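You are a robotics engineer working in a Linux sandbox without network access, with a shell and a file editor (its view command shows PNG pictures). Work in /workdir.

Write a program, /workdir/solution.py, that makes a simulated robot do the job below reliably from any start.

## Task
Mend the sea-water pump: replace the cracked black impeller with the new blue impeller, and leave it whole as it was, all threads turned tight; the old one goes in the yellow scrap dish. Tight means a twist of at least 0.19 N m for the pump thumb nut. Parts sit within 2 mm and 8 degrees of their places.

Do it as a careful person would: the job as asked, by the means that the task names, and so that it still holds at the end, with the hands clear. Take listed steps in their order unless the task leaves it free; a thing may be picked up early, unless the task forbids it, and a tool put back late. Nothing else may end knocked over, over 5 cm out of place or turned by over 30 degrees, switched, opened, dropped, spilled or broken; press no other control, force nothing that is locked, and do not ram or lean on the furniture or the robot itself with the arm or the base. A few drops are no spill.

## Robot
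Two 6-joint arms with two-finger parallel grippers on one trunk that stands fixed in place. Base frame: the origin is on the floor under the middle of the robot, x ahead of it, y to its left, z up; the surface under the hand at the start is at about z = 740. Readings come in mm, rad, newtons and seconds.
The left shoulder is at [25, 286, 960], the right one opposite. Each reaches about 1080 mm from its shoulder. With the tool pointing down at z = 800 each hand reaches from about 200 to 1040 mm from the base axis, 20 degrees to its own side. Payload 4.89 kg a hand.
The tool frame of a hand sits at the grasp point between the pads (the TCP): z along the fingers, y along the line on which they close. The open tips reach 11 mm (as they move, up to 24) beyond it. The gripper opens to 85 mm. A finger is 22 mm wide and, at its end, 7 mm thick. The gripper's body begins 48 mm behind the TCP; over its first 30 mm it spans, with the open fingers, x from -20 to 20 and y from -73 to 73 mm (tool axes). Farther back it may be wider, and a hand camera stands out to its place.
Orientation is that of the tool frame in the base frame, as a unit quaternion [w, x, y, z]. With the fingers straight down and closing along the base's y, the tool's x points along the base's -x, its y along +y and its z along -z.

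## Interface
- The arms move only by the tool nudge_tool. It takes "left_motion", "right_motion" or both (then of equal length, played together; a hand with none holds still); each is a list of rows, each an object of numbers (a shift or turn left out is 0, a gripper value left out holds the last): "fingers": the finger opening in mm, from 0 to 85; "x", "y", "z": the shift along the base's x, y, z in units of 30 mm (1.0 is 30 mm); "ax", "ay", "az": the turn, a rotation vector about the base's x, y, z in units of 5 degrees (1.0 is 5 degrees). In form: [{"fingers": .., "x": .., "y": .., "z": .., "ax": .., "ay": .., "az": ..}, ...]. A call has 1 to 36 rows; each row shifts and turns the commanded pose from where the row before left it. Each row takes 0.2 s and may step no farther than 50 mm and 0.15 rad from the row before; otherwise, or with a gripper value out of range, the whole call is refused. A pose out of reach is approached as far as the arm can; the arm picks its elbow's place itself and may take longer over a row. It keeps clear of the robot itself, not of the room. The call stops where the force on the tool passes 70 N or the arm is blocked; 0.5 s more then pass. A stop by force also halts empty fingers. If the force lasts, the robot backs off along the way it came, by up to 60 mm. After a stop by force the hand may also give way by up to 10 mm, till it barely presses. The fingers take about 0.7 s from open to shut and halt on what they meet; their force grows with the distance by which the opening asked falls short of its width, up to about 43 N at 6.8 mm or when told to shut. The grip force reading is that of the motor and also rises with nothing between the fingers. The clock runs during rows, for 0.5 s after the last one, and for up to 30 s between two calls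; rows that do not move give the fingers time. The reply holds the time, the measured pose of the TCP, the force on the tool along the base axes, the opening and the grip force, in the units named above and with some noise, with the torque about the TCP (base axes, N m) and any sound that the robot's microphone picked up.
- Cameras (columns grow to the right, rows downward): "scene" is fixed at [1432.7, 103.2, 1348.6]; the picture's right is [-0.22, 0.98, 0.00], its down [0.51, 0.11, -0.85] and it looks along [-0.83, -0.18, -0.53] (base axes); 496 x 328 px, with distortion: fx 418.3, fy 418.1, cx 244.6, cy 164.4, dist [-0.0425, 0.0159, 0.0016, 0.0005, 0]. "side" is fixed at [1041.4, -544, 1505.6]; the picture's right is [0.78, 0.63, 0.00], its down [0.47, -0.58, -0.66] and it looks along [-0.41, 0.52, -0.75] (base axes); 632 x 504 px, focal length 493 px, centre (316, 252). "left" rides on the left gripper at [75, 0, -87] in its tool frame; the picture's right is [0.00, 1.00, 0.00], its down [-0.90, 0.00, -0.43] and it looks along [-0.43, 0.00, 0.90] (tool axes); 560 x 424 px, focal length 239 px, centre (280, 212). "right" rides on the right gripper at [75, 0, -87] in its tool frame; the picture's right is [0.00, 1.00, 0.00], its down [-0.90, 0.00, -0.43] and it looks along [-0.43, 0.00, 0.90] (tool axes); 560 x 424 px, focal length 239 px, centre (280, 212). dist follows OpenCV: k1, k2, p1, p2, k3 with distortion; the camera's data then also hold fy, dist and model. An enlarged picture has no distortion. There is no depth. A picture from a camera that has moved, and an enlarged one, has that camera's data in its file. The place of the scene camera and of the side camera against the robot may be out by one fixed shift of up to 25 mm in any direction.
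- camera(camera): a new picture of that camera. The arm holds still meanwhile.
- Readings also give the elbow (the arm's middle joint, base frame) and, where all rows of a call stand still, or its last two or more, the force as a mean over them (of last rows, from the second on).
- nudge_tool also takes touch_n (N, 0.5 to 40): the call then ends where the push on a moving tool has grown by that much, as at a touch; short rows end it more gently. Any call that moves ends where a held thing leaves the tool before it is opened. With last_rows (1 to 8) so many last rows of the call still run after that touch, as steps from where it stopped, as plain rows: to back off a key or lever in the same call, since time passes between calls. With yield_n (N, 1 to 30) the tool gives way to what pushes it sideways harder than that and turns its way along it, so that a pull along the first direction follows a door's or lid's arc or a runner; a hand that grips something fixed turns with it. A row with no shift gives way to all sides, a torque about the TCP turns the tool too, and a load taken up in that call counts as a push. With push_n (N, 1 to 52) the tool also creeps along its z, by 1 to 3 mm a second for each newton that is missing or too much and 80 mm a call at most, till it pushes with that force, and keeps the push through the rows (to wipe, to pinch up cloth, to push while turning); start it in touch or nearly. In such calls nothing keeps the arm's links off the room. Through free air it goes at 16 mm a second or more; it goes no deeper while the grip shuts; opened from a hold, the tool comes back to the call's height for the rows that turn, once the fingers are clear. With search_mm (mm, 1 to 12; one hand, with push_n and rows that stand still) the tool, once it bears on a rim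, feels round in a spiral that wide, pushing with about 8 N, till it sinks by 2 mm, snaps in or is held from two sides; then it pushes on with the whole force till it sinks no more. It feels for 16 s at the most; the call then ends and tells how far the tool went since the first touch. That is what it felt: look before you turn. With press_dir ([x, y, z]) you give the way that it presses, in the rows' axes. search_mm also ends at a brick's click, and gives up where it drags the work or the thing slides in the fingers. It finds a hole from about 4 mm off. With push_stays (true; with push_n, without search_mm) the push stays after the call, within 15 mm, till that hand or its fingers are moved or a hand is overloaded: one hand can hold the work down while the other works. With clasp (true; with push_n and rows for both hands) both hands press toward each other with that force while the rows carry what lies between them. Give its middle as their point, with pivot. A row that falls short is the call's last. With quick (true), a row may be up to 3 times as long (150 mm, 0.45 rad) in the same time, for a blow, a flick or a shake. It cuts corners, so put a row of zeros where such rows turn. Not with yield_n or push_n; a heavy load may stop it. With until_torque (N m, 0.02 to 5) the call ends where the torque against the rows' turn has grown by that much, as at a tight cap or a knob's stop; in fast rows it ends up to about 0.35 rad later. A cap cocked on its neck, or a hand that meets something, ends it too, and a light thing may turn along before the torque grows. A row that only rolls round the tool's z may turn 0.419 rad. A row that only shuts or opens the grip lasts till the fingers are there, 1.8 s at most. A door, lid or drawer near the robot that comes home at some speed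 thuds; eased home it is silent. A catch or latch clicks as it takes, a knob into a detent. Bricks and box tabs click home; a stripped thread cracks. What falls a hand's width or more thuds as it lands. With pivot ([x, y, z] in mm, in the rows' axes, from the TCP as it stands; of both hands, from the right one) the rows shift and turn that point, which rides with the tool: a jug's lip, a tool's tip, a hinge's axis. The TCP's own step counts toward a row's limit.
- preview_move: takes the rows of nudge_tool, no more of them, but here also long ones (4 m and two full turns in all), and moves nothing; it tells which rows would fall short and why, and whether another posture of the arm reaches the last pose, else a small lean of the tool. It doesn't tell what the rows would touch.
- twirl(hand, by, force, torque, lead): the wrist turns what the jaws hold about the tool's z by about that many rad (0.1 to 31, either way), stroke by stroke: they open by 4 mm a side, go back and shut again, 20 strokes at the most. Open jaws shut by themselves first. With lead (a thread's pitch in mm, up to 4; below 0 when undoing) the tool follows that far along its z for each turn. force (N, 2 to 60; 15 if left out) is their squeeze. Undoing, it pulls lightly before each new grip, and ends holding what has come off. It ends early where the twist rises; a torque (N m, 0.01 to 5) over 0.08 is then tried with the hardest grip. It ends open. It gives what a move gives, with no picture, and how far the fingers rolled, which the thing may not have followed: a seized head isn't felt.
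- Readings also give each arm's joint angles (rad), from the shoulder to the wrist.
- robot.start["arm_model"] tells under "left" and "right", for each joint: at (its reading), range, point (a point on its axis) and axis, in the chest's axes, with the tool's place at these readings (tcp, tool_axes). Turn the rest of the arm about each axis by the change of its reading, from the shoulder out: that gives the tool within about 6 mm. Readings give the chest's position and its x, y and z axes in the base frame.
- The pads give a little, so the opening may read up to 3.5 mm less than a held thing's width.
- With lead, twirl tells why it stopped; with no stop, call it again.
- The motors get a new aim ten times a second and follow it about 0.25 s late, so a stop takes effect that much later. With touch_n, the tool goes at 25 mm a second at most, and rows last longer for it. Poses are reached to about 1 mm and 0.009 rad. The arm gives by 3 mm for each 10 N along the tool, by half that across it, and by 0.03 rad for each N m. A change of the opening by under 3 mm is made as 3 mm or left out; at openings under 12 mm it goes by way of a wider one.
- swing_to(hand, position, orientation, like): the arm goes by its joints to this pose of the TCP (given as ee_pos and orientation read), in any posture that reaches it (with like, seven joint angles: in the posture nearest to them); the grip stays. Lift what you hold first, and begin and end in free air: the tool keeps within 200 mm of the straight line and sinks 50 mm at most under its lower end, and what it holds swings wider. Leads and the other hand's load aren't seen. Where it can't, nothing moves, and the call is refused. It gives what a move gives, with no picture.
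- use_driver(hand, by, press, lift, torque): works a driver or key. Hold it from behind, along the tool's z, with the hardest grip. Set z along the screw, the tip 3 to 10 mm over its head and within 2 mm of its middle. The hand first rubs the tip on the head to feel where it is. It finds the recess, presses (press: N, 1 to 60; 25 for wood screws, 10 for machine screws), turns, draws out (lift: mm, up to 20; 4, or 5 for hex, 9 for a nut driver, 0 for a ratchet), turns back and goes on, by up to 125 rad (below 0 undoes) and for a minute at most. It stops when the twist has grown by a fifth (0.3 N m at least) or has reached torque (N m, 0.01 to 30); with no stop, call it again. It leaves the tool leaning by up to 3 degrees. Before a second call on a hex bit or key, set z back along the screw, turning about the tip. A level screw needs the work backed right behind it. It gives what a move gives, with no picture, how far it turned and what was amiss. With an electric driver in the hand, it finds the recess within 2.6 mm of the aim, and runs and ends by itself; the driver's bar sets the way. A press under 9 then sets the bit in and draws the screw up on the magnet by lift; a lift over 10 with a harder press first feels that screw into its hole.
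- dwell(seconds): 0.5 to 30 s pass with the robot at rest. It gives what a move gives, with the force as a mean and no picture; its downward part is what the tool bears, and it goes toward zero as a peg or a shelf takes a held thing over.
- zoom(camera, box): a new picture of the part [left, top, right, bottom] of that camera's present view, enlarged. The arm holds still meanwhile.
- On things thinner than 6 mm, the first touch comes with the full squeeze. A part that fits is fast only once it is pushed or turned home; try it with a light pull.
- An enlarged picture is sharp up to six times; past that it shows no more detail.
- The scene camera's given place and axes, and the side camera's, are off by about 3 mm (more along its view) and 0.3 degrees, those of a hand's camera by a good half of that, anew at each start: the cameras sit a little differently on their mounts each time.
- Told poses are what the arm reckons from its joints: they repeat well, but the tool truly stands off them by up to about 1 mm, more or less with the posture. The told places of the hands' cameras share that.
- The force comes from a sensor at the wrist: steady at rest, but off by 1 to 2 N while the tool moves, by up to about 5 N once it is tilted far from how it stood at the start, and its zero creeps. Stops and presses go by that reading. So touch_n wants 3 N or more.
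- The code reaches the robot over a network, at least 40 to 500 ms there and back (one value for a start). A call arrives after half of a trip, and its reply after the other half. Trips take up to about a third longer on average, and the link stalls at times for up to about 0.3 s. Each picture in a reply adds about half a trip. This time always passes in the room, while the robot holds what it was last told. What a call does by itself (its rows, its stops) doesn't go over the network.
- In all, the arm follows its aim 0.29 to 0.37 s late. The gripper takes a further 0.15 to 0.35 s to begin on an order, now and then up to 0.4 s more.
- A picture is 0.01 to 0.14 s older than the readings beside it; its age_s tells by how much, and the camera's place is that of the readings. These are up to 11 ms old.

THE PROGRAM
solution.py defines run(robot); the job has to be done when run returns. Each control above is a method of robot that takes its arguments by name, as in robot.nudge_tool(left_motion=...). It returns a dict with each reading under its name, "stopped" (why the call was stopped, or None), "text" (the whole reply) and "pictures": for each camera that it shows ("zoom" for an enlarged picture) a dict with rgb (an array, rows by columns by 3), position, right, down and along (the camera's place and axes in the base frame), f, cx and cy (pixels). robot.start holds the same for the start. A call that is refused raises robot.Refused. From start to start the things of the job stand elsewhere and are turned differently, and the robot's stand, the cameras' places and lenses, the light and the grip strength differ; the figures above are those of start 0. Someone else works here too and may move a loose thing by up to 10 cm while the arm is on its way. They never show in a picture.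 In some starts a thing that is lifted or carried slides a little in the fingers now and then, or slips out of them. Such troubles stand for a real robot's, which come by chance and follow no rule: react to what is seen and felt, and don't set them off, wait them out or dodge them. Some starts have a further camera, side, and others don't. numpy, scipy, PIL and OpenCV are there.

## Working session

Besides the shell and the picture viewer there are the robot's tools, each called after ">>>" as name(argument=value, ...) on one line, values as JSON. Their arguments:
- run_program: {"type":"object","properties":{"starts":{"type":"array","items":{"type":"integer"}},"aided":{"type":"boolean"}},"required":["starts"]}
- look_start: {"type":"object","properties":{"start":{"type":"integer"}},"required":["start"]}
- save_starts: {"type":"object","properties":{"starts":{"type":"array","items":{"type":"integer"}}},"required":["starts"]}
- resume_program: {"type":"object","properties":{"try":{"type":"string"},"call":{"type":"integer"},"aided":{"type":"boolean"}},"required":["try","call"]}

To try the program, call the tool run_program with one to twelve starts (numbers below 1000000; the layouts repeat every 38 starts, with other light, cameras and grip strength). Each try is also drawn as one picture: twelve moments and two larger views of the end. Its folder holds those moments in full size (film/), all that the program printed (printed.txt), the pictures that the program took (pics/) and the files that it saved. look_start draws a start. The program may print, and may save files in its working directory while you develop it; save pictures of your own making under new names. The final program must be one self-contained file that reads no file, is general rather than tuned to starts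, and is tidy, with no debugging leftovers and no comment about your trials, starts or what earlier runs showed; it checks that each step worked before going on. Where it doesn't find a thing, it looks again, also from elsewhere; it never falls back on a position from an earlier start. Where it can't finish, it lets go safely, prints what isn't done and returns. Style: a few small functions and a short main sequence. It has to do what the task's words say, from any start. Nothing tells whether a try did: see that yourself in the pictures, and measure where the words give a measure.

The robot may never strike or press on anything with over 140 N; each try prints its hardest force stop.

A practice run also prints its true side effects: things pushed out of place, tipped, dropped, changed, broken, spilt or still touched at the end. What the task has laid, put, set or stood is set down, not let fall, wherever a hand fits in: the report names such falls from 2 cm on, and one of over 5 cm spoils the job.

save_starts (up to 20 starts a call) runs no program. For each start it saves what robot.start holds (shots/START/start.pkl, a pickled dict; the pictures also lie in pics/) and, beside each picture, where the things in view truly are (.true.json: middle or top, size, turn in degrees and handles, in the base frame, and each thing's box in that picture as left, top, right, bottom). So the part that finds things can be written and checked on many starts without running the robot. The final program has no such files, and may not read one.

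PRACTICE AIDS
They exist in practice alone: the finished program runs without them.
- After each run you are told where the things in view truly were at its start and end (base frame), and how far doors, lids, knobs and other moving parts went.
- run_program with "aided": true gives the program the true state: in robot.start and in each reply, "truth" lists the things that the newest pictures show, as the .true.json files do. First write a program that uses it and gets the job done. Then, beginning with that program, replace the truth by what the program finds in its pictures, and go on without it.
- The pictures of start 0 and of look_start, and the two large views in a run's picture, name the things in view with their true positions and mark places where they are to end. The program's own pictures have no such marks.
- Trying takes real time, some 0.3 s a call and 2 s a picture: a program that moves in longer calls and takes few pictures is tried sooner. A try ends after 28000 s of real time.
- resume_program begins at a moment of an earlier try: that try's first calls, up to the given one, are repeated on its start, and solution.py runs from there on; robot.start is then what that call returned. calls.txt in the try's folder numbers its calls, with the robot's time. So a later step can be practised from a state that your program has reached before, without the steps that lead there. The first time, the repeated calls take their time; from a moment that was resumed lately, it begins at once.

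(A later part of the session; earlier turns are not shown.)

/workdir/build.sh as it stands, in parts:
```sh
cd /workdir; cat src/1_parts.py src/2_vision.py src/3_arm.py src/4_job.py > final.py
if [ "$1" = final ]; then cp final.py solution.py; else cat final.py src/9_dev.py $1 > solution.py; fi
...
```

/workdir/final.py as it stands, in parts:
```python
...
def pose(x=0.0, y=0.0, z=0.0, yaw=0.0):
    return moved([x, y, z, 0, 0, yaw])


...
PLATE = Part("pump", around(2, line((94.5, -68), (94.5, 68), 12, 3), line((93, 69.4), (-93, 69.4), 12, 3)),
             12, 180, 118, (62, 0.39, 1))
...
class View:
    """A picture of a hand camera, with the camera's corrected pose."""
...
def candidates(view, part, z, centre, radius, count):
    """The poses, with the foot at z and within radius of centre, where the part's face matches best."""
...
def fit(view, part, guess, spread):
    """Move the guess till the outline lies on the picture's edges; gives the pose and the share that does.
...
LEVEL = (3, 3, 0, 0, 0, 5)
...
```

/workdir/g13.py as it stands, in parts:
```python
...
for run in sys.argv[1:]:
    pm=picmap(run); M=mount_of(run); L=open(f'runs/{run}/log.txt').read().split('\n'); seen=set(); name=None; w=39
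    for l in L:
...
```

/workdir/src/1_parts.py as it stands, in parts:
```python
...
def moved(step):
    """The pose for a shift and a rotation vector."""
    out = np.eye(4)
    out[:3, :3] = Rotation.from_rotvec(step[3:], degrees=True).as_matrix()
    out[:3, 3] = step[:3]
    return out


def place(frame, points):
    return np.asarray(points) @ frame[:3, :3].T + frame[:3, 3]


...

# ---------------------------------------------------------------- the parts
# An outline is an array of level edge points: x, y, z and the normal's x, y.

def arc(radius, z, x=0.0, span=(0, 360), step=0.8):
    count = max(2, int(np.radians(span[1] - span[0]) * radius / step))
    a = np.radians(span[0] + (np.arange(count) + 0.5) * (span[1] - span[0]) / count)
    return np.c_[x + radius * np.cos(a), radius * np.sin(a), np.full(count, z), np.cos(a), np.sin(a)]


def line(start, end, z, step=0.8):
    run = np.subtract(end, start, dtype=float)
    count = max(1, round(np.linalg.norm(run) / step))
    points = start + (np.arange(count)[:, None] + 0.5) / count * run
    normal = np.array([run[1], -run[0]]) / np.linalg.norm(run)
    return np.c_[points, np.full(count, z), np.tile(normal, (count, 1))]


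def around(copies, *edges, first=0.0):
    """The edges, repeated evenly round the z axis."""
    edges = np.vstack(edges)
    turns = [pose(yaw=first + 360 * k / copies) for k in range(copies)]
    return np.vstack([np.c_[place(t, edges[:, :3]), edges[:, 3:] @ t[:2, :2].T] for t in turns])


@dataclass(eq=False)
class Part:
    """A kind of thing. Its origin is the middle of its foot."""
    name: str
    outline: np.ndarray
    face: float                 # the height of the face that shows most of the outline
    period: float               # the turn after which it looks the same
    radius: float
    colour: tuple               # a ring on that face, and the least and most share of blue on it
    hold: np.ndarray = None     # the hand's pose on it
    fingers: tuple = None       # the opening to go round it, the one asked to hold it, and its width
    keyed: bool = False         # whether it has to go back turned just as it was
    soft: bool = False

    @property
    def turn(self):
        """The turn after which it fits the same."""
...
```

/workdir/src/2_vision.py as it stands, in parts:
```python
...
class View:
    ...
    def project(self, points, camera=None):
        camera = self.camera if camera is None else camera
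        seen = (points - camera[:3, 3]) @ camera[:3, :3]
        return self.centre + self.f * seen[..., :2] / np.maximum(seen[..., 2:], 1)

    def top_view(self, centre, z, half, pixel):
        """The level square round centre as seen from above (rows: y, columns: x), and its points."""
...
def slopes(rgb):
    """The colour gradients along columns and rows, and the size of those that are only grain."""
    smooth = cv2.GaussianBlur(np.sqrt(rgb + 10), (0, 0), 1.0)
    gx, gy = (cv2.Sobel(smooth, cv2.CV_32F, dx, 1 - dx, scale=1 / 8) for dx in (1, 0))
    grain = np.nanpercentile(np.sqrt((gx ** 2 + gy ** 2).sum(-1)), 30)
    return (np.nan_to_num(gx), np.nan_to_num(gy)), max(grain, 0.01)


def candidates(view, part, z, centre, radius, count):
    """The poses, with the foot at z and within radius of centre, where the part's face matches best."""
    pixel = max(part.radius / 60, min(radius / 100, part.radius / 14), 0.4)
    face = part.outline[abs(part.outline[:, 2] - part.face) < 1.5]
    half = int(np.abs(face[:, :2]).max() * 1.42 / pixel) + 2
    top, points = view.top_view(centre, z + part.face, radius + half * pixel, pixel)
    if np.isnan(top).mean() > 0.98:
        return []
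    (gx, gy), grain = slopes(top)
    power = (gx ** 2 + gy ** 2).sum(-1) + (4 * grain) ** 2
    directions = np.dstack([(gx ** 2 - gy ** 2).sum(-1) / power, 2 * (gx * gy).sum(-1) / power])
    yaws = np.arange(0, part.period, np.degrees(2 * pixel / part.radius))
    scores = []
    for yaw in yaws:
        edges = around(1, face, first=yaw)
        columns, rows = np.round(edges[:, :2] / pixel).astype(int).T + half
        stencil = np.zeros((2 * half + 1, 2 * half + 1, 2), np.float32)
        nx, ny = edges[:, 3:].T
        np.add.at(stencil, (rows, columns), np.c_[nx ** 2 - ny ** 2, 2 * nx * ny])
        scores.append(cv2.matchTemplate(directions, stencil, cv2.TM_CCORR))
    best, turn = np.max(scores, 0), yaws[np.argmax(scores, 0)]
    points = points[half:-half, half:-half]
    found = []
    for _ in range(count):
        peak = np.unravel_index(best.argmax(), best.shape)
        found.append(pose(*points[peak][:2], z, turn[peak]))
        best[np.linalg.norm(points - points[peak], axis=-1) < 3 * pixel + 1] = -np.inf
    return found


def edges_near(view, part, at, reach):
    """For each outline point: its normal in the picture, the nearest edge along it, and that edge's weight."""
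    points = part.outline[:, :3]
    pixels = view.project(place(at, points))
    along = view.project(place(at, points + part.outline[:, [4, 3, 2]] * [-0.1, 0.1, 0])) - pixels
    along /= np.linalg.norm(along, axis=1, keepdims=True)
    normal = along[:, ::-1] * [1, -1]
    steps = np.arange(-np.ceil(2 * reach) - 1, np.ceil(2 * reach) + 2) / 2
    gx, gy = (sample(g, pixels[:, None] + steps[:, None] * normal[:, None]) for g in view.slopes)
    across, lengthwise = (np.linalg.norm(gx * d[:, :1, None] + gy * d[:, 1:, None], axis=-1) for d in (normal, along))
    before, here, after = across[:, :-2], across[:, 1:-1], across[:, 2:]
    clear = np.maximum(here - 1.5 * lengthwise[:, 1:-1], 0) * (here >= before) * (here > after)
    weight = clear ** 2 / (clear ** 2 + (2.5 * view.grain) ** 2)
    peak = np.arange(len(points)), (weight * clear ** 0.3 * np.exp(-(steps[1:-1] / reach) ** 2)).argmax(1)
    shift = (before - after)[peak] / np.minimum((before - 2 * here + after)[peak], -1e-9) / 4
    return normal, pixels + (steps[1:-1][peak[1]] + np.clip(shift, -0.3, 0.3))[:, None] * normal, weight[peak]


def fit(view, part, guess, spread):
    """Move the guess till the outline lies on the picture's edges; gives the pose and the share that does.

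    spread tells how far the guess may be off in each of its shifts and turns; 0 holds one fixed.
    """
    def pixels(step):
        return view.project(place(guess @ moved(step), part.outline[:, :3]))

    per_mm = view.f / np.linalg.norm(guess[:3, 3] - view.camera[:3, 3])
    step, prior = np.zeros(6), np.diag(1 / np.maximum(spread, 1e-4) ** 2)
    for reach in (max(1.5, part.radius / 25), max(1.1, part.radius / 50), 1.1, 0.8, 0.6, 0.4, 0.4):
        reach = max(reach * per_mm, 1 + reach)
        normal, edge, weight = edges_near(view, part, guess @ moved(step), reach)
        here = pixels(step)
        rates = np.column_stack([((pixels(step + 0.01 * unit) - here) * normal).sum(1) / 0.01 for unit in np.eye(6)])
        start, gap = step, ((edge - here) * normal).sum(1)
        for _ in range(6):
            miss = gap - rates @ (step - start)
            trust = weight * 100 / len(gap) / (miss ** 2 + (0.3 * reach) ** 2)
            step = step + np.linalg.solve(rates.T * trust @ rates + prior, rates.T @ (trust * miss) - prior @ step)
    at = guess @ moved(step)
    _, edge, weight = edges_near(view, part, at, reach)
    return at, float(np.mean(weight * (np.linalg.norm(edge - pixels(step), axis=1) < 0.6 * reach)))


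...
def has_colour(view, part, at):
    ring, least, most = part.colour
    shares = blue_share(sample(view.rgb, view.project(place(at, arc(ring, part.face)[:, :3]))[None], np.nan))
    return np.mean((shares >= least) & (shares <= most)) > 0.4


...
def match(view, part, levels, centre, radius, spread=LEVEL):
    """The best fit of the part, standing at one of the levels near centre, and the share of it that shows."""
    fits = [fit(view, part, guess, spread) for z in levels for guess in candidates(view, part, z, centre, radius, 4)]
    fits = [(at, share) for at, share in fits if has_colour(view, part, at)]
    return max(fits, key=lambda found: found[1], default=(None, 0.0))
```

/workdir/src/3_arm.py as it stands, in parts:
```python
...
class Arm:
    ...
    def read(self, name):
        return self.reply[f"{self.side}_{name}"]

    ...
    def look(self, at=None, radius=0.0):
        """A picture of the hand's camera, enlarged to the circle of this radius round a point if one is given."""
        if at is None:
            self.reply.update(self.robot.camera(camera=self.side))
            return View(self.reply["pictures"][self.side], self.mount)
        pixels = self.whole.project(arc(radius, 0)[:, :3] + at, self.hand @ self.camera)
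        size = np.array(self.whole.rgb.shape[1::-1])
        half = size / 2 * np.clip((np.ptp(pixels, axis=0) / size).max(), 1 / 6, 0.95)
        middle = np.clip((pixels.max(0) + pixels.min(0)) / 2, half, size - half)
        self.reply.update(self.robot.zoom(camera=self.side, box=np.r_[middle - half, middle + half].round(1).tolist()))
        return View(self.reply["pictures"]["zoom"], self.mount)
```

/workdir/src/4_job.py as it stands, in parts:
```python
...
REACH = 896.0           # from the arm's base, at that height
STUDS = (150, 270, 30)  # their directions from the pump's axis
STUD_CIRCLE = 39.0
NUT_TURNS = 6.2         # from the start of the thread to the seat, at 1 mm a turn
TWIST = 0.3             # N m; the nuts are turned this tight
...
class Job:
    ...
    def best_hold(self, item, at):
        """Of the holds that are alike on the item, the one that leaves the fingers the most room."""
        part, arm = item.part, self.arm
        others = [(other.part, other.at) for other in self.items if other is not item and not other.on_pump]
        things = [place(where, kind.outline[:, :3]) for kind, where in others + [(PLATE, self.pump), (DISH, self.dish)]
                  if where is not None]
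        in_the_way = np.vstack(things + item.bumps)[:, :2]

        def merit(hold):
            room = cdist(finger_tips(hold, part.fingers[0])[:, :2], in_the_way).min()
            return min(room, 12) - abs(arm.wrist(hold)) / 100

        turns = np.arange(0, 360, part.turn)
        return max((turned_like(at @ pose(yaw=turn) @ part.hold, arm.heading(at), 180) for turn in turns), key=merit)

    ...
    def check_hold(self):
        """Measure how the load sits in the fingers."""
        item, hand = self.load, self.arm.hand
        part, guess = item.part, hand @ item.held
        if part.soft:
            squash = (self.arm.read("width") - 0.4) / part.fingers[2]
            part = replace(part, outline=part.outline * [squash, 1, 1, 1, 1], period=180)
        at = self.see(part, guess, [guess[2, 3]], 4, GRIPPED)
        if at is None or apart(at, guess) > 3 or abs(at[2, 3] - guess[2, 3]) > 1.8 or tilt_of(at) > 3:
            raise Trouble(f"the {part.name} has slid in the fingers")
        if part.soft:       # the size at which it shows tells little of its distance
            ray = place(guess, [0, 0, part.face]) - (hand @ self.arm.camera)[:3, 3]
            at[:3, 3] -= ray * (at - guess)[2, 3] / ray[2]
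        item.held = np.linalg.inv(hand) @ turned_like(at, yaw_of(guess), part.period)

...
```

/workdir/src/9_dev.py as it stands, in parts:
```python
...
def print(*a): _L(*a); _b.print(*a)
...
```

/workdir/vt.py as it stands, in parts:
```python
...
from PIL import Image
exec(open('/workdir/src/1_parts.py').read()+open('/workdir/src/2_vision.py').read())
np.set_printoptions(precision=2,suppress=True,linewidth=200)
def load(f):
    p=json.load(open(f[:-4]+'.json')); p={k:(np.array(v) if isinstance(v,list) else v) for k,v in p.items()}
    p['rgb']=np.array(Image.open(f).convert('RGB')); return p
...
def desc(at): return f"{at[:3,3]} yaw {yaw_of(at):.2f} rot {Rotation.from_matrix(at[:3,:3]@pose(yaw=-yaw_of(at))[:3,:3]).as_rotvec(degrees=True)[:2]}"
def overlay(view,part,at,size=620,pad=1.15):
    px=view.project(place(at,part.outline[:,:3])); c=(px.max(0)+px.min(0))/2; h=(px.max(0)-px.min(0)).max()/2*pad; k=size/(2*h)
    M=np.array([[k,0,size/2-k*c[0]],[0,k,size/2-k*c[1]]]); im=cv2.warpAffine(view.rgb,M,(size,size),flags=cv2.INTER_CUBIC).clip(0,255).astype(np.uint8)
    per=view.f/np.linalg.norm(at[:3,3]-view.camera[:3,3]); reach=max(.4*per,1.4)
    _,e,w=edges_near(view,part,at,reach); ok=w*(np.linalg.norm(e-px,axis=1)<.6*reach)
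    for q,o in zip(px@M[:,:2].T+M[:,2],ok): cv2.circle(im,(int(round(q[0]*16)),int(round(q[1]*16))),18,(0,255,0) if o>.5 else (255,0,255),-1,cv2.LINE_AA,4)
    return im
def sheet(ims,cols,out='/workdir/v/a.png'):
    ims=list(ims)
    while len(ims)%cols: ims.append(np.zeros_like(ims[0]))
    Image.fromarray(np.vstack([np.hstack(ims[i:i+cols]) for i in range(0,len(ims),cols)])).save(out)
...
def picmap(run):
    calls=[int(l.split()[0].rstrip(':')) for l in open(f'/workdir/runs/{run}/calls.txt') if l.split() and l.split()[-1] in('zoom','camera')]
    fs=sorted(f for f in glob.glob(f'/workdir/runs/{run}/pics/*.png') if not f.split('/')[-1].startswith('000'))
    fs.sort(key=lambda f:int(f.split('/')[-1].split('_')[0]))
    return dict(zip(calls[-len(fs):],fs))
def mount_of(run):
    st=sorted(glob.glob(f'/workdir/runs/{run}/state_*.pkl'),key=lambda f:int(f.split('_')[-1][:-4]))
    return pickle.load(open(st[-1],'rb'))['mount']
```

View /workdir/v/a.png

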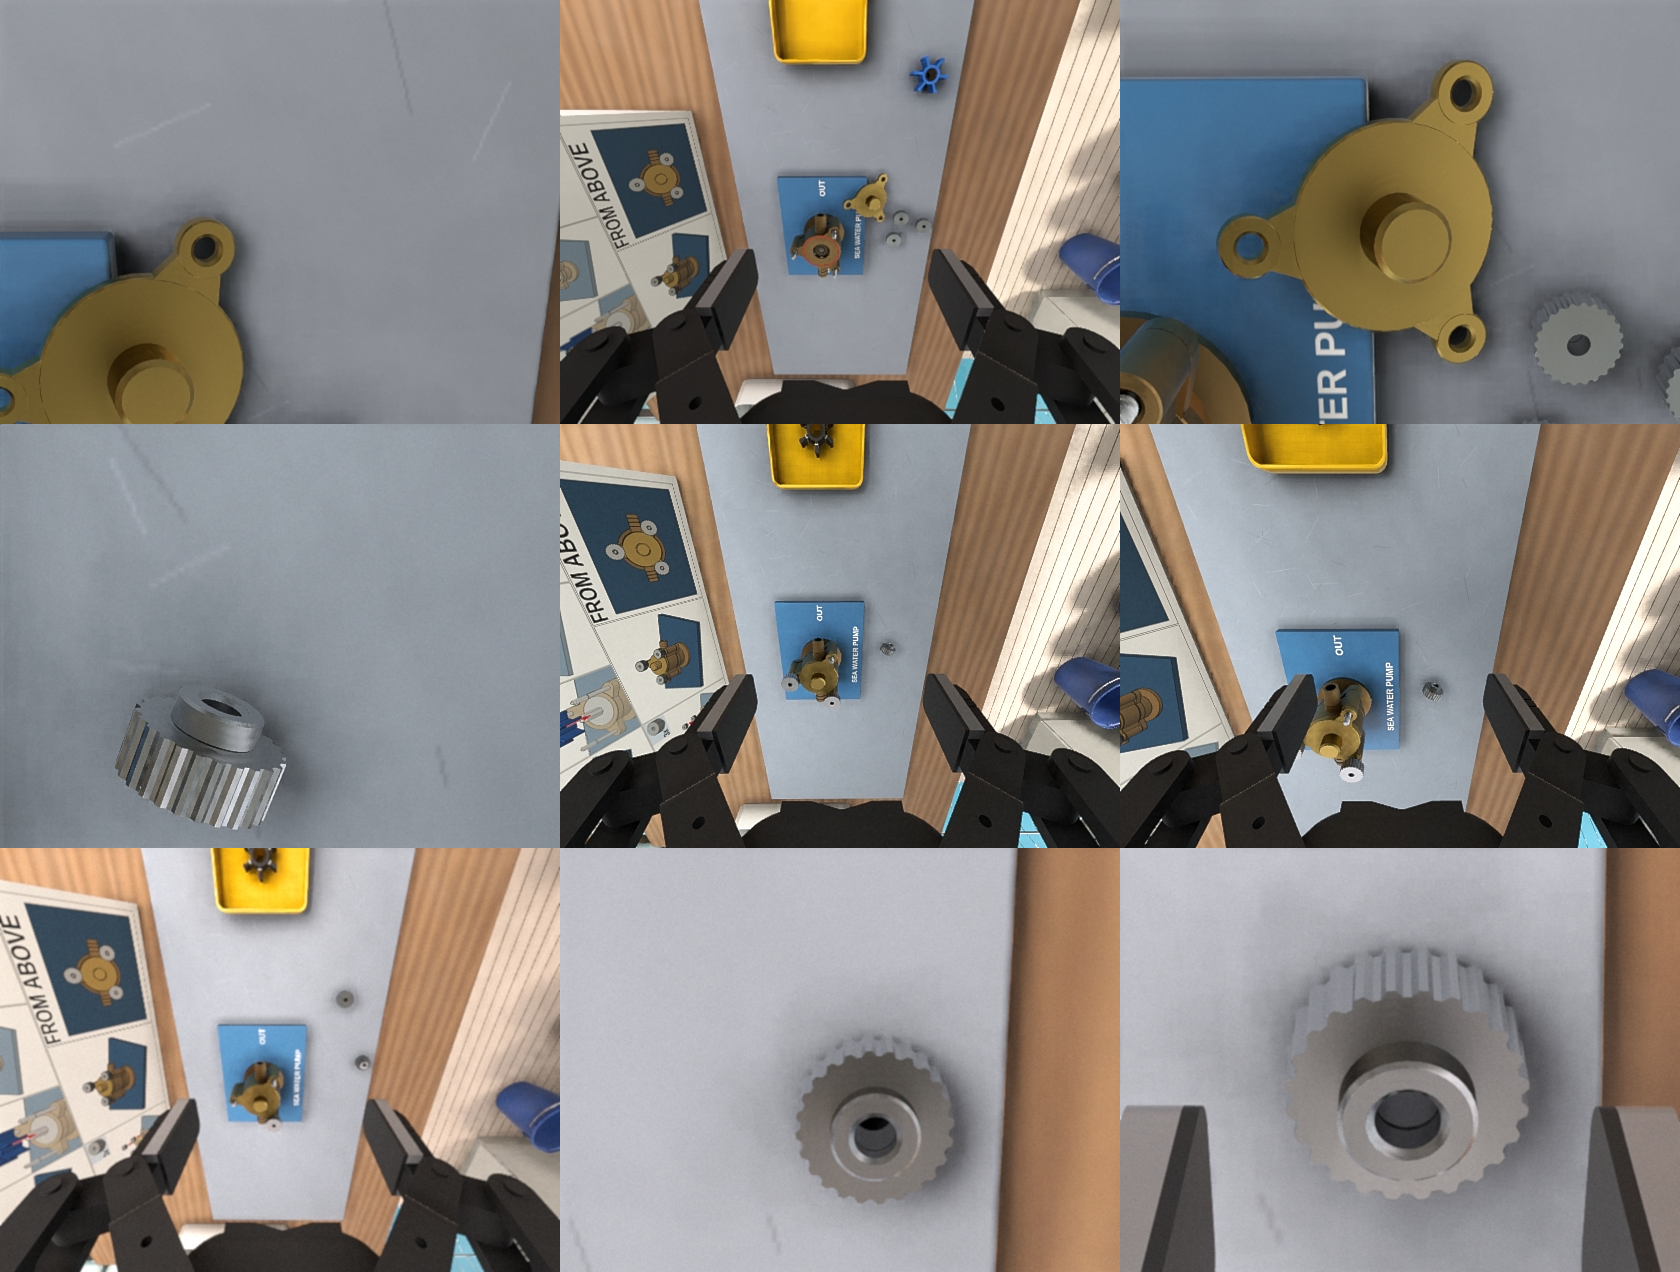

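```bash
cd /workdir && for f in runs/*/log.txt; do if grep -q "left the tool" $f; then echo "== $f"; grep -B4 -A2 "left the tool" $f | grep -E "TRUE|\. [lr] " | sed 's/  */ /g' | cut -c1-125; fi; done | head -120
```

```text
== runs/011_start0/log.txt
== runs/013_start0/log.txt
== runs/019_start6/log.txt
 349 669.6 TRUE pump thumb nut (764, 133, 868, 131, 10)
 350 670.4 . l 5 [773.9, 114.6, 889.9] y-3.7 F[0.3, -0.3, -0.1] T0.0 w16.0 g0.1 STOP the held thing left the tool; the comman
 350 670.4 TRUE pump thumb nut (798, 112, 756, 1, 180)
== runs/021_start13/log.txt
 291 664.2 . r 2 [35] [647.3, 109.2, 806.3] y36.6 F[0.3, 0.7, 0.7] T0.01 w35.3 g0.1 e[-0.1,0.3,-0.2] s42 
 292 666.7 . r 7 {'touch_n': 6} [646.6, 108.9, 775.9] y35.5 F[0.1, 0.0, 0.4] T0.0 w35.3 g0.0 e[-0.8,-0.0,-0.6] s4 
 293 668.5 . r 1 [17] [646.7, 108.9, 776.2] y35.5 F[0.2, 0.0, 0.5] T0.02 w24.5 g35.7 e[-0.7,-0.0,-0.3] s0 
 294 670.1 . r 5 [646.6, 108.7, 861.6] y35.6 F[0.1, 0.0, -0.2] T0.0 w15.7 g0.0 STOP the held thing left the tool; the comman 
 295 671.7 . r 1 [35] [646.8, 108.8, 861.7] y35.5 F[0.0, 0.0, -0.2] T0.0 w35.7 g0.0 e[0.2,0.1,0.1] s0 
== runs/021_start16/log.txt
 113 333.3 TRUE pump thumb nut (865, -26, 840, -104, 0)
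 114 334.6 . r 16 [864.9, -25.3, 890.7] y171.7 F[-0.2, -0.3, -0.7] T0.0 w16.6 g0.0 STOP the held thing left the tool; the com
 114 334.6 TRUE pump thumb nut (751, 108, 756, 78, 0)
 114 334.6 TRUE pump thumb nut (784, 70, 756, 78, 0)
== runs/021_start8/log.txt
 221 485.6 . l 2 [33] [624.0, 176.0, 812.3] y-0.0 F[-0.2, -0.2, -0.5] T0.01 w32.8 g0.2 e[-0.9,-0.3,0.3] s39 
 222 487.9 . l 7 {'touch_n': 6} [626.1, 176.4, 782.0] y-0.0 F[0.9, -0.3, 0.3] T0.03 w32.8 g0.1 e[1.2,0.1,-0.0] s4 
 223 490.4 . l 1 [13] [625.9, 176.3, 781.9] y-0.0 F[0.9, -0.7, 0.3] T0.03 w20.9 g28.2 e[1.0,-0.0,-0.1] s0 
 224 492.0 . l 5 [625.8, 176.4, 875.6] y0.0 F[0.1, -0.3, -0.9] T0.02 w12.4 g0.1 STOP the held thing left the tool; the comman
 225 493.6 . l 1 [33] [625.9, 176.6, 875.9] y-0.0 F[-0.1, -0.1, -0.9] T0.02 w33.1 g0.1 e[0.1,0.2,0.3] s0 
== runs/024_start17/log.txt
 125 309.5 TRUE pump cover (794, -103, 866, -180, 0)
 126 311.5 . r 6 [698.5, 22.5, 889.9] y-0.2 F[-0.9, -0.4, 0.2] T0.02 w13.3 g0.0 STOP the held thing left the tool; the comman
 126 311.5 TRUE pump cover (737, -24, 771, -179, 21)
== runs/024_start22/log.txt
 329 664.6 . r 7 {'touch_n': 6} [764.4, 81.0, 776.9] y29.0 F[0.8, 0.3, 0.6] T0.04 w34.8 g0.1 e[0.2,-0.3,0.4] s4 
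 330 665.9 . r 1 [17] [764.4, 81.0, 777.1] y29.0 F[1.2, 0.2, 0.9] T0.03 w24.3 g26.0 e[0.2,-0.3,0.6] s0 
 331 667.5 . r 5 [764.1, 80.9, 890.4] y29.0 F[0.1, -0.1, -0.1] T0.01 w16.8 g0.0 STOP the held thing left the tool; the comman
 331 667.5 TRUE pump thumb nut (780, 69, 762, 69, 90)
== runs/024_start24/log.txt
 307 595.6 . l 7 {'touch_n': 6} [764.6, 130.1, 776.1] y-16.7 F[0.0, 0.9, -0.1] T0.0 w34.8 g0.1 e[0.9,0.3,-0.4] s4 
 308 597.6 . l 1 [17] [764.6, 130.1, 776.2] y-16.7 F[0.2, 0.7, 0.0] T0.0 w24.7 g41.5 e[0.9,0.3,-0.3] s0 
 309 599.5 . l 5 [763.9, 130.3, 890.0] y-16.7 F[0.2, 0.0, 0.2] T-0.03 w14.0 g0.1 STOP the held thing left the tool; the comma
 309 599.5 TRUE pump thumb nut (766, 173, 756, -110, 180)
== runs/024_start25/log.txt
 265 580.4 . r 7 {'touch_n': 6} [694.4, 36.2, 781.1] y0.1 F[-0.2, -0.3, 0.6] T0.01 w32.6 g0.0 e[-0.7,-0.2,-0.9] s4 
 266 583.0 . r 1 [13] [694.5, 36.0, 781.2] y0.1 F[0.4, -0.2, 0.4] T0.01 w20.7 g38.2 e[-0.6,-0.4,-0.8] s0 
 267 585.0 . r 5 [694.7, 36.4, 889.7] y0.1 F[-0.3, -0.3, 0.0] T0.0 w12.9 g0.0 STOP the held thing left the tool; the comman 
 267 585.0 TRUE pump cover (698, 27, 758, -180, 0)
 337 742.3 . r 7 {'touch_n': 6} [769.1, 72.0, 776.8] y86.8 F[-0.1, -0.8, 0.2] T0.02 w35.4 g0.1 e[-0.0,0.2,0.3] s4 
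 338 744.5 . r 1 [17] [768.8, 71.8, 776.5] y86.8 F[-0.4, -0.5, 0.4] T0.02 w24.1 g37.7 e[-0.3,-0.0,-0.0] s0 
 339 746.6 . r 5 [768.7, 71.9, 890.7] y86.8 F[-0.3, -0.2, -0.1] T-0.03 w14.3 g0.0 STOP the held thing left the tool; the comm
 339 746.6 TRUE pump thumb nut (807, 93, 756, 79, 180)
```

```bash
cd /workdir && grep -h "left the tool" -r runs/024_start22/ --include=*.txt | head -3; ls runs/024_start22; sed -n 1,3p runs/024_start22/calls.txt; cat x3.py
```

```text
 331  667.5     . r 5   [764.1, 80.9, 890.4] y29.0 F[0.1, -0.1, -0.1] T0.01 w16.8 g0.0 STOP the held thing left the tool; the comman 
calls.txt
film
film.png
log.txt
pics
printed.txt
solution.py
state_102.pkl
state_110.pkl
state_12.pkl
state_121.pkl
state_129.pkl
state_14.pkl
state_140.pkl
state_148.pkl
state_161.pkl
state_172.pkl
state_182.pkl
state_196.pkl
state_204.pkl
state_217.pkl
state_225.pkl
state_238.pkl
state_246.pkl
state_281.pkl
state_289.pkl
state_323.pkl
state_38.pkl
state_4.pkl
state_46.pkl
state_492.pkl
state_493.pkl
state_70.pkl
state_78.pkl
1 1.7 s nudge_tool
2 3.8 s nudge_tool
3 7.1 s nudge_tool
def truth(j,name,near):
    j.travel(pose(*near[:2,3]+[20,0],930)); j.arm.look()
    T=[t for t in j.arm.reply['truth'] if t['name']==name]
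    return min(T,key=lambda t:np.linalg.norm(np.subtract(t['centre'][:2],near[:2,3])))
def drop(j,item,name,spot,h):
    arm=j.arm
    j.pick_up(item); j.travel(item.hand_for(spot,40)); arm.move(item.hand_for(spot,h-25))
    try: arm.play([{'z':.8,'fingers':arm.read('width')+3},{'z':.8},{'z':.5}])
    except Trouble: pass
    j.load=None; arm.grip(60); arm.rise(CLEAR)
    t=truth(j,name,spot); print(name[-8:],h,np.subtract(t['centre'],spot[:3,3]).round(),t['tilt'],t['foot_top_z'])
    item.at=pose(*t['centre'][:2],MAT,yaw_of(item.at)); return t['tilt']
def _run(robot):
    j=_job(robot,'021_start14',173)
    import random; random.seed(SEED)
    for k,nut in enumerate(j.nuts):
        spot=pose(*[(460,30),(440,-190),(530,-190)][k],MAT,0)
        for n in range(7):
            try:
                if drop(j,nut,'pump thumb nut',spot,random.randint(40,110))>5: break
            except Trouble as e: print(e); j.free_hand()
    for n in range(5):
        try:
            if 5<drop(j,j.new,'new blue impeller',j.new.at if j.new.at is not None else pose(644,-1,MAT),random.randint(60,110))<175: break
        except Trouble as e: print(e); j.free_hand()
```

```bash
cd /workdir && cat > h2.py <<'E'
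from vt import *
run='024_start25'; pm=picmap(run); M=mount_of(run)
v=View(load(pm[188]),M)
ims=[]
for g in candidates(v,PLATE,749,np.array([792.8,-93.3]),20,4)+[pose(792.8,-93.3,749,.2)]:
    at,s=fit(v,PLATE,g,LEVEL); print(desc(g),desc(at),s)
ims=[overlay(v,PLATE,pose(790.8,-93.2,749,.2),800),overlay(v,PLATE,at,800)]
sheet(ims,2)
E
python3 h2.py; grep -h "< find_pump" runs/024_start25/log.txt | awk '{print $1,$7,$8,$10}' | tr '\n' ';'
```

```text
[790.5  -93.63 749.  ] yaw 179.53 rot [0. 0.] [790.84 -93.23 749.  ] yaw -179.80 rot [-0.  0.] 0.6797344834441916
[782.63 -93.63 749.  ] yaw 179.53 rot [0. 0.] [782.2  -93.26 749.  ] yaw -179.77 rot [-0.  0.] 0.5517795124500084
[798.37 -93.63 749.  ] yaw 0.00 rot [0. 0.] [800.07 -93.19 749.  ] yaw 0.22 rot [0. 0.] 0.5403055580022275
[772.8  -93.63 749.  ] yaw 0.00 rot [0. 0.] [772.23 -93.31 749.  ] yaw 0.24 rot [-0.  0.] 0.5142526072346413
[792.8 -93.3 749. ] yaw 0.20 rot [0. 0.] [793.04 -93.22 749.  ] yaw 0.20 rot [-0.  0.] 0.7396038257935391
6 <796.4 -96.0 y0.1>;14 <793.8 -93.9 y0.2>;18 <793.6 -93.8 y0.2>;50 <793.5 -93.8 y0.2>;84 <793.2 -93.5 y0.2>;118 <792.9 -93.4 y0.2>;137 <793.0 -93.4 y0.2>;158 <792.8 -93.3 y0.2>;188 <790.8 -93.2 y0.2>;215 <793.3 -93.3 y0.3>;226 <793.0 -93.3 y0.2>;248 <792.9 -93.2 y0.2>;258 <793.0 -93.3 y0.2>;278 <792.9 -93.2 y0.2>;288 <792.9 -93.3 y0.3>;299 <793.2 -93.4 y0.2>;330 <793.0 -93.6 y0.1>;356 <792.8 -93.5 y0.1>;387 <792.7 -93.4 y0.1>;
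```

View /workdir/v/a.png

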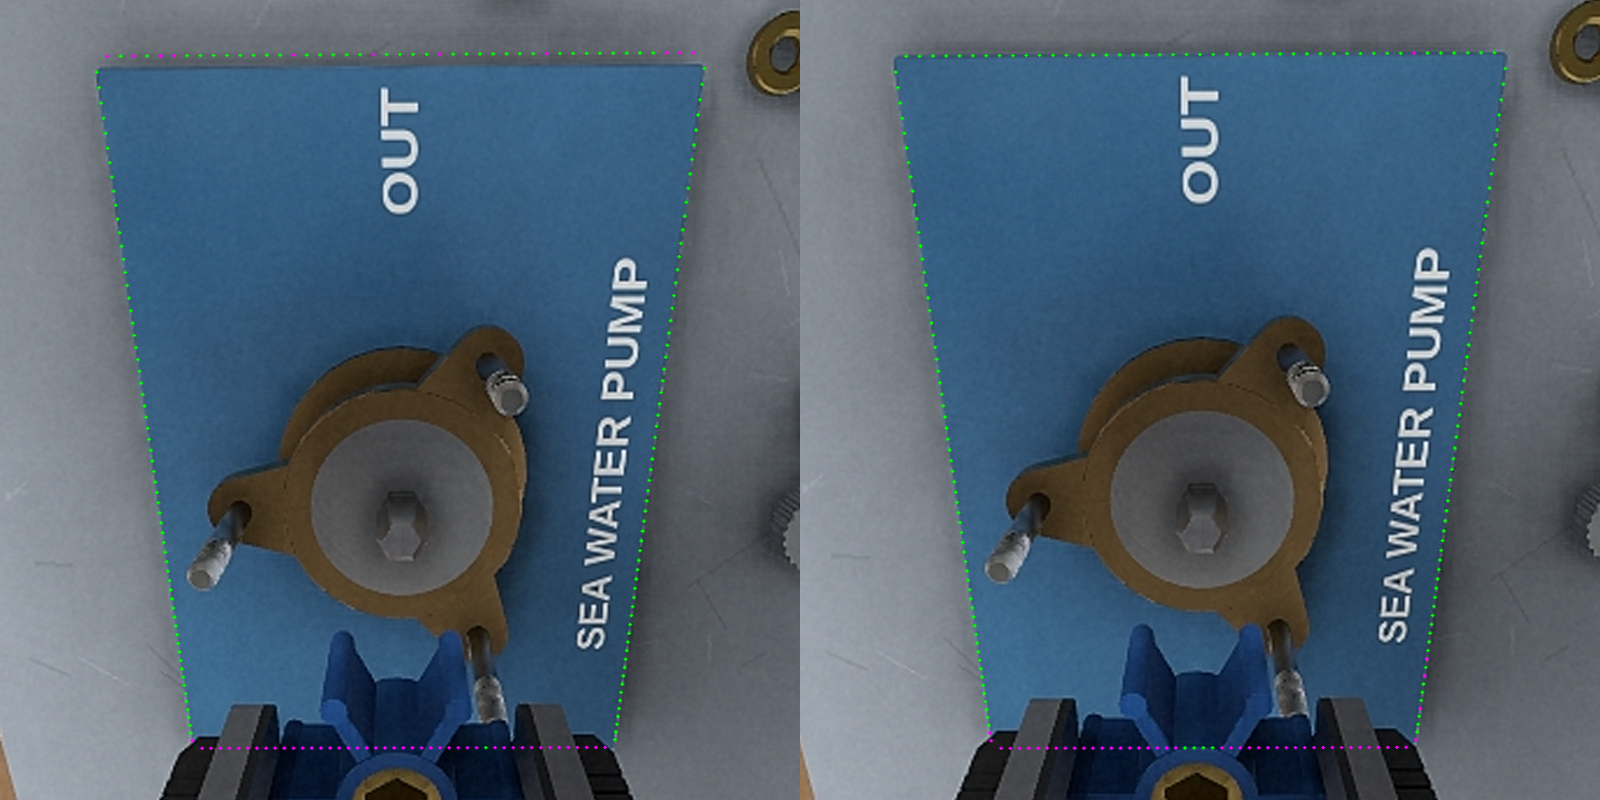

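```bash
cd /workdir && cat > h3.py <<'E'
import glob,re,numpy as np,collections
tot=0
for f in sorted(glob.glob('runs/02[14]_*/log.txt')):
    L=[(int(l.split()[0]),*map(float,re.search(r'pump <(\S+) (\S+)',l).groups())) for l in open(f) if '< find_pump' in l]
    a=np.array(L[1:]); tot+=len(a)
    for i in range(1,len(a)-1):
        d=a[i,1:]-(a[i-1,1:]+a[i+1,1:])/2
        if np.abs(d).max()>.6 and np.abs(a[i-1,1:]-a[i+1,1:]).max()<1: print(f,int(a[i,0]),d.round(1))
print(tot)
S=collections.defaultdict(list)
for f in sorted(glob.glob('runs/02[14]_*/log.txt')):
    for l in open(f):
        m=re.search(r'match (.*) r (\d+) \(<\S+ \S+ (\S+) .*> (\S+)\)',l)
        if m and int(m[2])<40: S[m[1],m[2],'mat' if float(m[3])<770 else 'up'].append(float(m[4]))
for k,v in sorted(S.items()):
    v=np.array(v); w=v[v>.4]; print(k,len(v),'below .4:',np.sort(v[v<=.4])[-4:],'above:',np.sort(w)[:8],np.median(w) if len(w) else '')
E
python3 h3.py
```

```text
runs/021_start13/log.txt 311 [-2.6  0. ]
runs/021_start16/log.txt 382 [-2.2 -0.1]
runs/021_start27/log.txt 315 [-1.8 -0.1]
runs/024_start15/log.txt 433 [-0.3 -0.7]
runs/024_start15/log.txt 449 [0.2 0.7]
runs/024_start18/log.txt 250 [-2.1  0. ]
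runs/024_start18/log.txt 335 [-1.8 -0.2]
runs/024_start21/log.txt 254 [-1.5  0. ]
runs/024_start22/log.txt 248 [-1.6  0.1]
runs/024_start25/log.txt 188 [-2.2  0.1]
643
('chamber', '20', 'mat') 46 below .4: [0.08] above: [0.7  0.72 0.76 0.77 0.78 0.78 0.79 0.79] 0.81
('chamber', '4', 'mat') 11 below .4: [] above: [0.63 0.69 0.73 0.74 0.78 0.78 0.79 0.8 ] 0.78
('chamber', '4', 'up') 11 below .4: [] above: [0.63 0.69 0.75 0.76 0.77 0.77 0.78 0.79] 0.77
('chamber', '6', 'up') 42 below .4: [] above: [0.6  0.61 0.67 0.67 0.7  0.7  0.7  0.7 ] 0.73
('cover', '20', 'mat') 79 below .4: [0.26 0.27 0.27 0.27] above: [0.67 0.7  0.72 0.72 0.72 0.73 0.75 0.75] 0.77
('cover', '4', 'mat') 13 below .4: [0.17] above: [0.6  0.62 0.64 0.69 0.71 0.71 0.72 0.72] 0.715
('cover', '4', 'up') 11 below .4: [] above: [0.56 0.57 0.57 0.59 0.59 0.6  0.61 0.62] 0.6
('cover', '6', 'up') 43 below .4: [] above: [0.51 0.51 0.6  0.61 0.61 0.62 0.64 0.64] 0.7
('new impeller', '20', 'mat') 27 below .4: [] above: [0.98 0.98 0.98 0.98 0.98 0.99 0.99 0.99] 0.99
('new impeller', '4', 'mat') 12 below .4: [] above: [0.85 0.86 0.86 0.87 0.87 0.87 0.88 0.88] 0.875
('new impeller', '4', 'up') 12 below .4: [] above: [0.65 0.71 0.72 0.74 0.74 0.74 0.75 0.75] 0.745
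('new impeller', '6', 'up') 21 below .4: [] above: [0.95 0.96 0.97 0.97 0.97 0.98 0.98 0.98] 0.98
('old impeller', '32', 'mat') 38 below .4: [] above: [0.66 0.68 0.73 0.73 0.74 0.74 0.74 0.74] 0.77
('old impeller', '6', 'up') 21 below .4: [] above: [0.77 0.78 0.8  0.81 0.82 0.82 0.82 0.82] 0.83
('pump', '20', 'mat') 701 below .4: [] above: [0.46 0.47 0.47 0.47 0.48 0.48 0.48 0.48] 0.85
('scrap dish', '20', 'mat') 82 below .4: [] above: [0.64 0.64 0.65 0.66 0.66 0.66 0.66 0.66] 0.75
('thumb nut', '12', 'up') 216 below .4: [] above: [0.55 0.6  0.6  0.63 0.63 0.63 0.65 0.65] 0.82
('thumb nut', '20', 'mat') 191 below .4: [0.27 0.28 0.28 0.28] above: [0.46 0.46 0.48 0.49 0.49 0.49 0.49 0.5 ] 0.9
('thumb nut', '4', 'mat') 47 below .4: [0.35 0.36 0.36 0.37] above: [0.67 0.68 0.69 0.72 0.74 0.74 0.75 0.75] 0.85
('thumb nut', '4', 'up') 30 below .4: [] above: [0.72 0.74 0.78 0.8  0.8  0.8  0.81 0.81] 0.83
('thumb nut', '6', 'up') 190 below .4: [] above: [0.79 0.8  0.8  0.81 0.82 0.82 0.82 0.82] 0.93
```

```bash
cd /workdir && rm -rf src_v3 && cp -r src src_v3 && python3 - <<'E'
import re
p='src/1_parts.py'; s=open(p).read()
a=s.index('# ---------------------------------------------------------------- the parts')
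s=s[:a]+'''# ---------------------------------------------------------------- the parts
# An outline is an array of short pieces of edge, each given by its two ends.

def pieces(points):
    return np.stack([points[:-1], points[1:]], 1)


def arc(radius, z, x=0.0, span=(0, 360), step=0.8):
    a = np.radians(np.linspace(*span, max(2, int(np.radians(np.ptp(span)) * radius / step)) + 1))
    return pieces(np.c_[x + radius * np.cos(a), radius * np.sin(a), np.full(len(a), z)])


def line(start, end, step=0.8):
    return pieces(np.linspace(start, end, max(1, round(np.linalg.norm(np.subtract(end, start)) / step)) + 1))


def around(angles, *edges):
    """The edges, repeated at these angles round the z axis."""
    return np.vstack([place(pose(yaw=angle), np.vstack(edges)) for angle in angles])


@dataclass(eq=False)
class Part:
    """A kind of thing. Its origin is the middle of its foot."""
    name: str
    outline: np.ndarray
    face: float                 # the height of the face that shows most of the outline
    period: float               # the turn after which it looks the same
    radius: float
    colour: tuple               # a ring on that face, and the least and most share of blue on it
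    hold: np.ndarray = None     # the hand's pose on it
    fingers: tuple = None       # the opening to go round it, the one asked to hold it, and its width
    keyed: bool = False         # whether it has to go back turned just as it was
    soft: bool = False
    tumbles: tuple = ()         # how it looks when it has fallen over, and its pose then

    @property
    def turn(self):
        """The turn after which it fits the same."""
        return 360 if self.keyed else self.period


STUDS = (150, 270, 30)          # their directions from the pump's axis
STUD_CIRCLE = 39.0
KNURL = around(range(0, 360, 15), line((11.66, 0, 0), (12.36, 1.05, 0), 0.6), line((12.36, -1.05, 0), (11.66, 0, 0), 0.6),
               arc(12.41, 0, span=(5.5, 9.5)))
NUT = Part("thumb nut", np.vstack([arc(3.3, 15, step=0.3), KNURL + [0, 0, 15]]),
           15, 15, 13, (8, 0.25, 0.42), pose(z=27.5), (35, 17, 24.4))
ON_RIM, ON_HEAD = moved([-10.5, 0, 12.4, 0, 90, 0]), moved([0, 0, 15, 0, 180, 0])
NUT_SIDE = np.vstack([
    *(arc(radius, z, span=(105, 255), step=0.5) for radius, z in ((6.9, 0.2), (12.1, 6), (12.1, 15))),
    around((90, 270), line((7, 0, 0.5), (7, 0, 5), 0.3), line((12.3, 0, 6.5), (12.3, 0, 14.5), 0.3)),
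    around(range(120, 241, 15), line((12.2, 0, 7), (12.2, 0, 14), 1.5))])
NUT_FOOT = np.vstack([arc(3.3, 0.4, step=0.3), arc(6.6, 0, step=0.4), KNURL + [0, 0, 6]])
NUT.tumbles = ((replace(NUT, outline=place(ON_RIM, NUT_SIDE), face=19, period=360, colour=(4, 0.25, 0.42)), ON_RIM),
               (replace(NUT, outline=place(ON_HEAD, NUT_FOOT), face=11), ON_HEAD))
COVER = Part("cover", np.vstack([
    arc(9, 18.85), arc(10.5, 17.35),
    around(STUDS, arc(8, 4.4, 39, (-100, 100)), arc(4.47, 5, 39), arc(3.4, 3.9, 39), arc(27.85, 5, span=(20, 100)))]),
    5, 120, 47, (22, 0, 0.29), pose(z=33), (33, 13, 20.8), keyed=True)
CHAMBER = Part("chamber", np.vstack([
    arc(12.9, 25.4, step=1.2), arc(24.95, 25.9, step=2), arc(26.8, 25.9, step=1.2),
    around(STUDS, arc(8, 25.3, 39, (-100, 100)), arc(4.4, 26, 39), arc(3.4, 24.75, 39),
           arc(28.5, 25.2, span=(20, 100), step=2))]),
    26, 120, 57, (19, 0, 0.29), pose(0, -9.4, 24.5), (85, 60, 75.6), keyed=True)
VANES = np.vstack([
    arc(7.73, 22),
    around(range(0, 360, 60), arc(10.54, 22, span=(11, 49)), arc(2.2, 22, 19.88, (-120, 120), 0.6),
           line((11, -1.5, 22), (17.5, -1.5, 22)), line((11, 1.5, 22), (17.5, 1.5, 22)))])
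OLD_IMPELLER = Part("old impeller", VANES, 22, 60, 22, (9.1, 0, 0.42), pose(z=28.5, yaw=90), (52, 36, 44.1))
NEW_IMPELLER = Part("new impeller", VANES, 22, 60, 22, (9.1, 0.42, 1), pose(z=28, yaw=90), (52, 39, 44.1), soft=True)
PLATE = Part("pump", around((0, 180), line((94.5, -68, 12), (94.5, 68, 12), 3), line((93, 69.4, 12), (-93, 69.4, 12), 3)),
             12, 180, 118, (62, 0.39, 1))
DISH = Part("scrap dish", around(range(0, 360, 90), *(line((x, -42, 25), (x, 42, 25), 2) for x in (52, 55))),
            25, 90, 75, (30, 0, 0.23))

'''
open(p,'w').write(s)
p='src/2_vision.py'; s=open(p).read()
a=s.index('def candidates'); b=s.index('    steps = np.arange(-np.ceil(2 * reach)')
s=s[:a]+'''def candidates(view, part, z, centre, radius, count):
    """The poses, with the foot at z and within radius of centre, where the part's outline matches best."""
    pixel = max(part.radius / 60, min(radius / 100, part.radius / 14), 0.4)
    ray = view.camera[:3, 3] - [*centre, z + part.face]
    yaws = np.arange(0, part.period, np.degrees(2 * pixel / part.radius))
    outlines = np.array([place(pose(z=-part.face, yaw=yaw), part.outline) for yaw in yaws])
    outlines = (outlines[..., :2] - outlines[..., 2:] * ray[:2] / ray[2]) / pixel       # as they show on the face
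    half = int(np.abs(outlines).max()) + 2
    top, points = view.top_view(centre, z + part.face, radius + half * pixel, pixel)
    if np.isnan(top).mean() > 0.98:
        return []
    (gx, gy), grain = slopes(top)
    power = (gx ** 2 + gy ** 2).sum(-1) + (4 * grain) ** 2
    directions = np.dstack([(gy ** 2 - gx ** 2).sum(-1) / power, -2 * (gx * gy).sum(-1) / power])
    scores = []
    for outline in outlines:
        columns, rows = np.round(outline.mean(1)).astype(int).T + half
        twice = 2 * np.angle((outline[:, 1] - outline[:, 0]) @ [1, 1j])
        stencil = np.zeros((2 * half + 1, 2 * half + 1, 2), np.float32)
        np.add.at(stencil, (rows, columns), np.c_[np.cos(twice), np.sin(twice)])
        scores.append(cv2.matchTemplate(directions, stencil, cv2.TM_CCORR))
    best, turn = np.max(scores, 0), yaws[np.argmax(scores, 0)]
    points = points[half:-half, half:-half]
    found = []
    for _ in range(count):
        peak = np.unravel_index(best.argmax(), best.shape)
        found.append(pose(*points[peak][:2], z, turn[peak]))
        best[np.linalg.norm(points - points[peak], axis=-1) < 3 * pixel + 1] = -np.inf
    return found


def edges_near(view, part, at, reach):
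    """For each piece of the outline: its normal in the picture, the nearest edge along it, and that edge's weight."""
    ends = view.project(place(at, part.outline))
    pixels, along = ends.mean(1), ends[:, 1] - ends[:, 0]
    along /= np.linalg.norm(along, axis=1, keepdims=True) + 1e-9
    normal = along[:, ::-1] * [1, -1]
'''+s[b:]
s=s.replace("peak = np.arange(len(points)),","peak = np.arange(len(pixels)),")
s=s.replace("return view.project(place(guess @ moved(step), part.outline[:, :3]))","return view.project(place(guess @ moved(step), middles))")
s=s.replace("    per_mm = view.f /","    middles = part.outline.mean(1)\n    per_mm = view.f /")
s=s.replace("arc(ring, part.face)[:, :3]","arc(ring, part.face)[:, 0]")
open(p,'w').write(s)
p='src/3_arm.py'; s=open(p).read()
s=s.replace("arc(radius, 0)[:, :3] + at","arc(radius, 0)[:, 0] + at")
open(p,'w').write(s)
p='src/4_job.py'; s=open(p).read()
s=s.replace("kind.outline[:, :3]","kind.outline[:, 0]").replace("[squash, 1, 1, 1, 1]","[squash, 1, 1]")
s=s.replace("STUDS = (150, 270, 30)  # their directions from the pump's axis\nSTUD_CIRCLE = 39.0\n","")
open(p,'w').write(s)
s=open('vt.py').read().replace("part.outline[:,:3]","part.outline.mean(1)"); open('vt.py','w').write(s)
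E
cat > h4.py <<'E'
from vt import *
import vt
cases=[('021_start13',311),('021_start16',382),('021_start27',315),('024_start18',250),('024_start18',335),('024_start21',254),('024_start22',248),('024_start25',188)]
src=open('/workdir/src/2_vision.py').read()
for run,c in cases:
    L=[(int(l.split()[0]),*map(float,re.search(r'pump <(\S+) (\S+)',l).groups())) for l in open(f'runs/{run}/log.txt') if '< find_pump' in l]
    k=[x[0] for x in L].index(c); last=pose(*L[k-1][1:],749,0)
    v=View(load(picmap(run)[c]),mount_of(run)); out=[]
    for e in (.3,.6,1.):
        exec(src.replace('clear ** 0.3',f'clear ** {e}'),vt.__dict__)
        at,s=vt.match(v,PLATE,[749],last[:2,3],20); a2,s2=vt.fit(v,PLATE,last,LEVEL); a3,s3=vt.fit(v,PLATE,pose(-2.2)@last,LEVEL)
        out.append(f"{e}: {at[0,3]-last[0,3]:5.1f} {s:.2f} | {a2[0,3]-last[0,3]:5.1f} {s2:.2f} | {a3[0,3]-last[0,3]:5.1f} {s3:.2f}")
    print(run,c,'   '.join(out))
E
python3 h4.py
```

```text
021_start13 311 0.3:  -0.1 0.79 |  -0.1 0.79 |  -2.7 0.73   0.6:  -0.1 0.79 |  -0.1 0.79 |  -0.1 0.79   1.0:  -0.1 0.79 |  -0.1 0.79 |  -0.1 0.79
021_start16 382 0.3:  -2.4 0.67 |  -0.2 0.76 |  -2.4 0.67   0.6:  -0.2 0.76 |  -0.2 0.76 |  -0.2 0.76   1.0:  -0.2 0.76 |  -0.2 0.76 |  -0.2 0.76
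021_start27 315 0.3:  -1.9 0.66 |   0.1 0.82 |  -1.9 0.66   0.6:   0.1 0.82 |   0.1 0.82 |  -1.9 0.66   1.0:   0.1 0.82 |   0.1 0.82 |   0.1 0.82
024_start18 250 0.3:  -2.3 0.70 |  -0.1 0.80 |  -2.3 0.70   0.6:  -0.1 0.80 |  -0.1 0.80 |  -0.1 0.80   1.0:  -0.1 0.80 |  -0.1 0.80 |  -0.1 0.80
024_start18 335 0.3:   0.2 0.77 |   0.2 0.77 |  -1.7 0.65   0.6:   0.2 0.77 |   0.2 0.77 |   0.2 0.77   1.0:   0.2 0.77 |   0.2 0.77 |   0.2 0.77
024_start21 254 0.3:  -1.6 0.68 |   0.2 0.81 |  -1.6 0.68   0.6:   0.2 0.82 |   0.2 0.81 |   0.2 0.81   1.0:   0.2 0.82 |   0.2 0.81 |   0.2 0.82
024_start22 248 0.3:   0.2 0.80 |   0.2 0.80 |  -1.8 0.68   0.6:   0.2 0.80 |   0.2 0.80 |   0.2 0.80   1.0:   0.2 0.80 |   0.2 0.80 |   0.2 0.80
024_start25 188 0.3:  -2.0 0.68 |   0.2 0.74 |  -2.0 0.68   0.6:  -2.0 0.68 |   0.2 0.74 |  -2.0 0.68   1.0:   0.2 0.74 |   0.2 0.74 |   0.2 0.74
```

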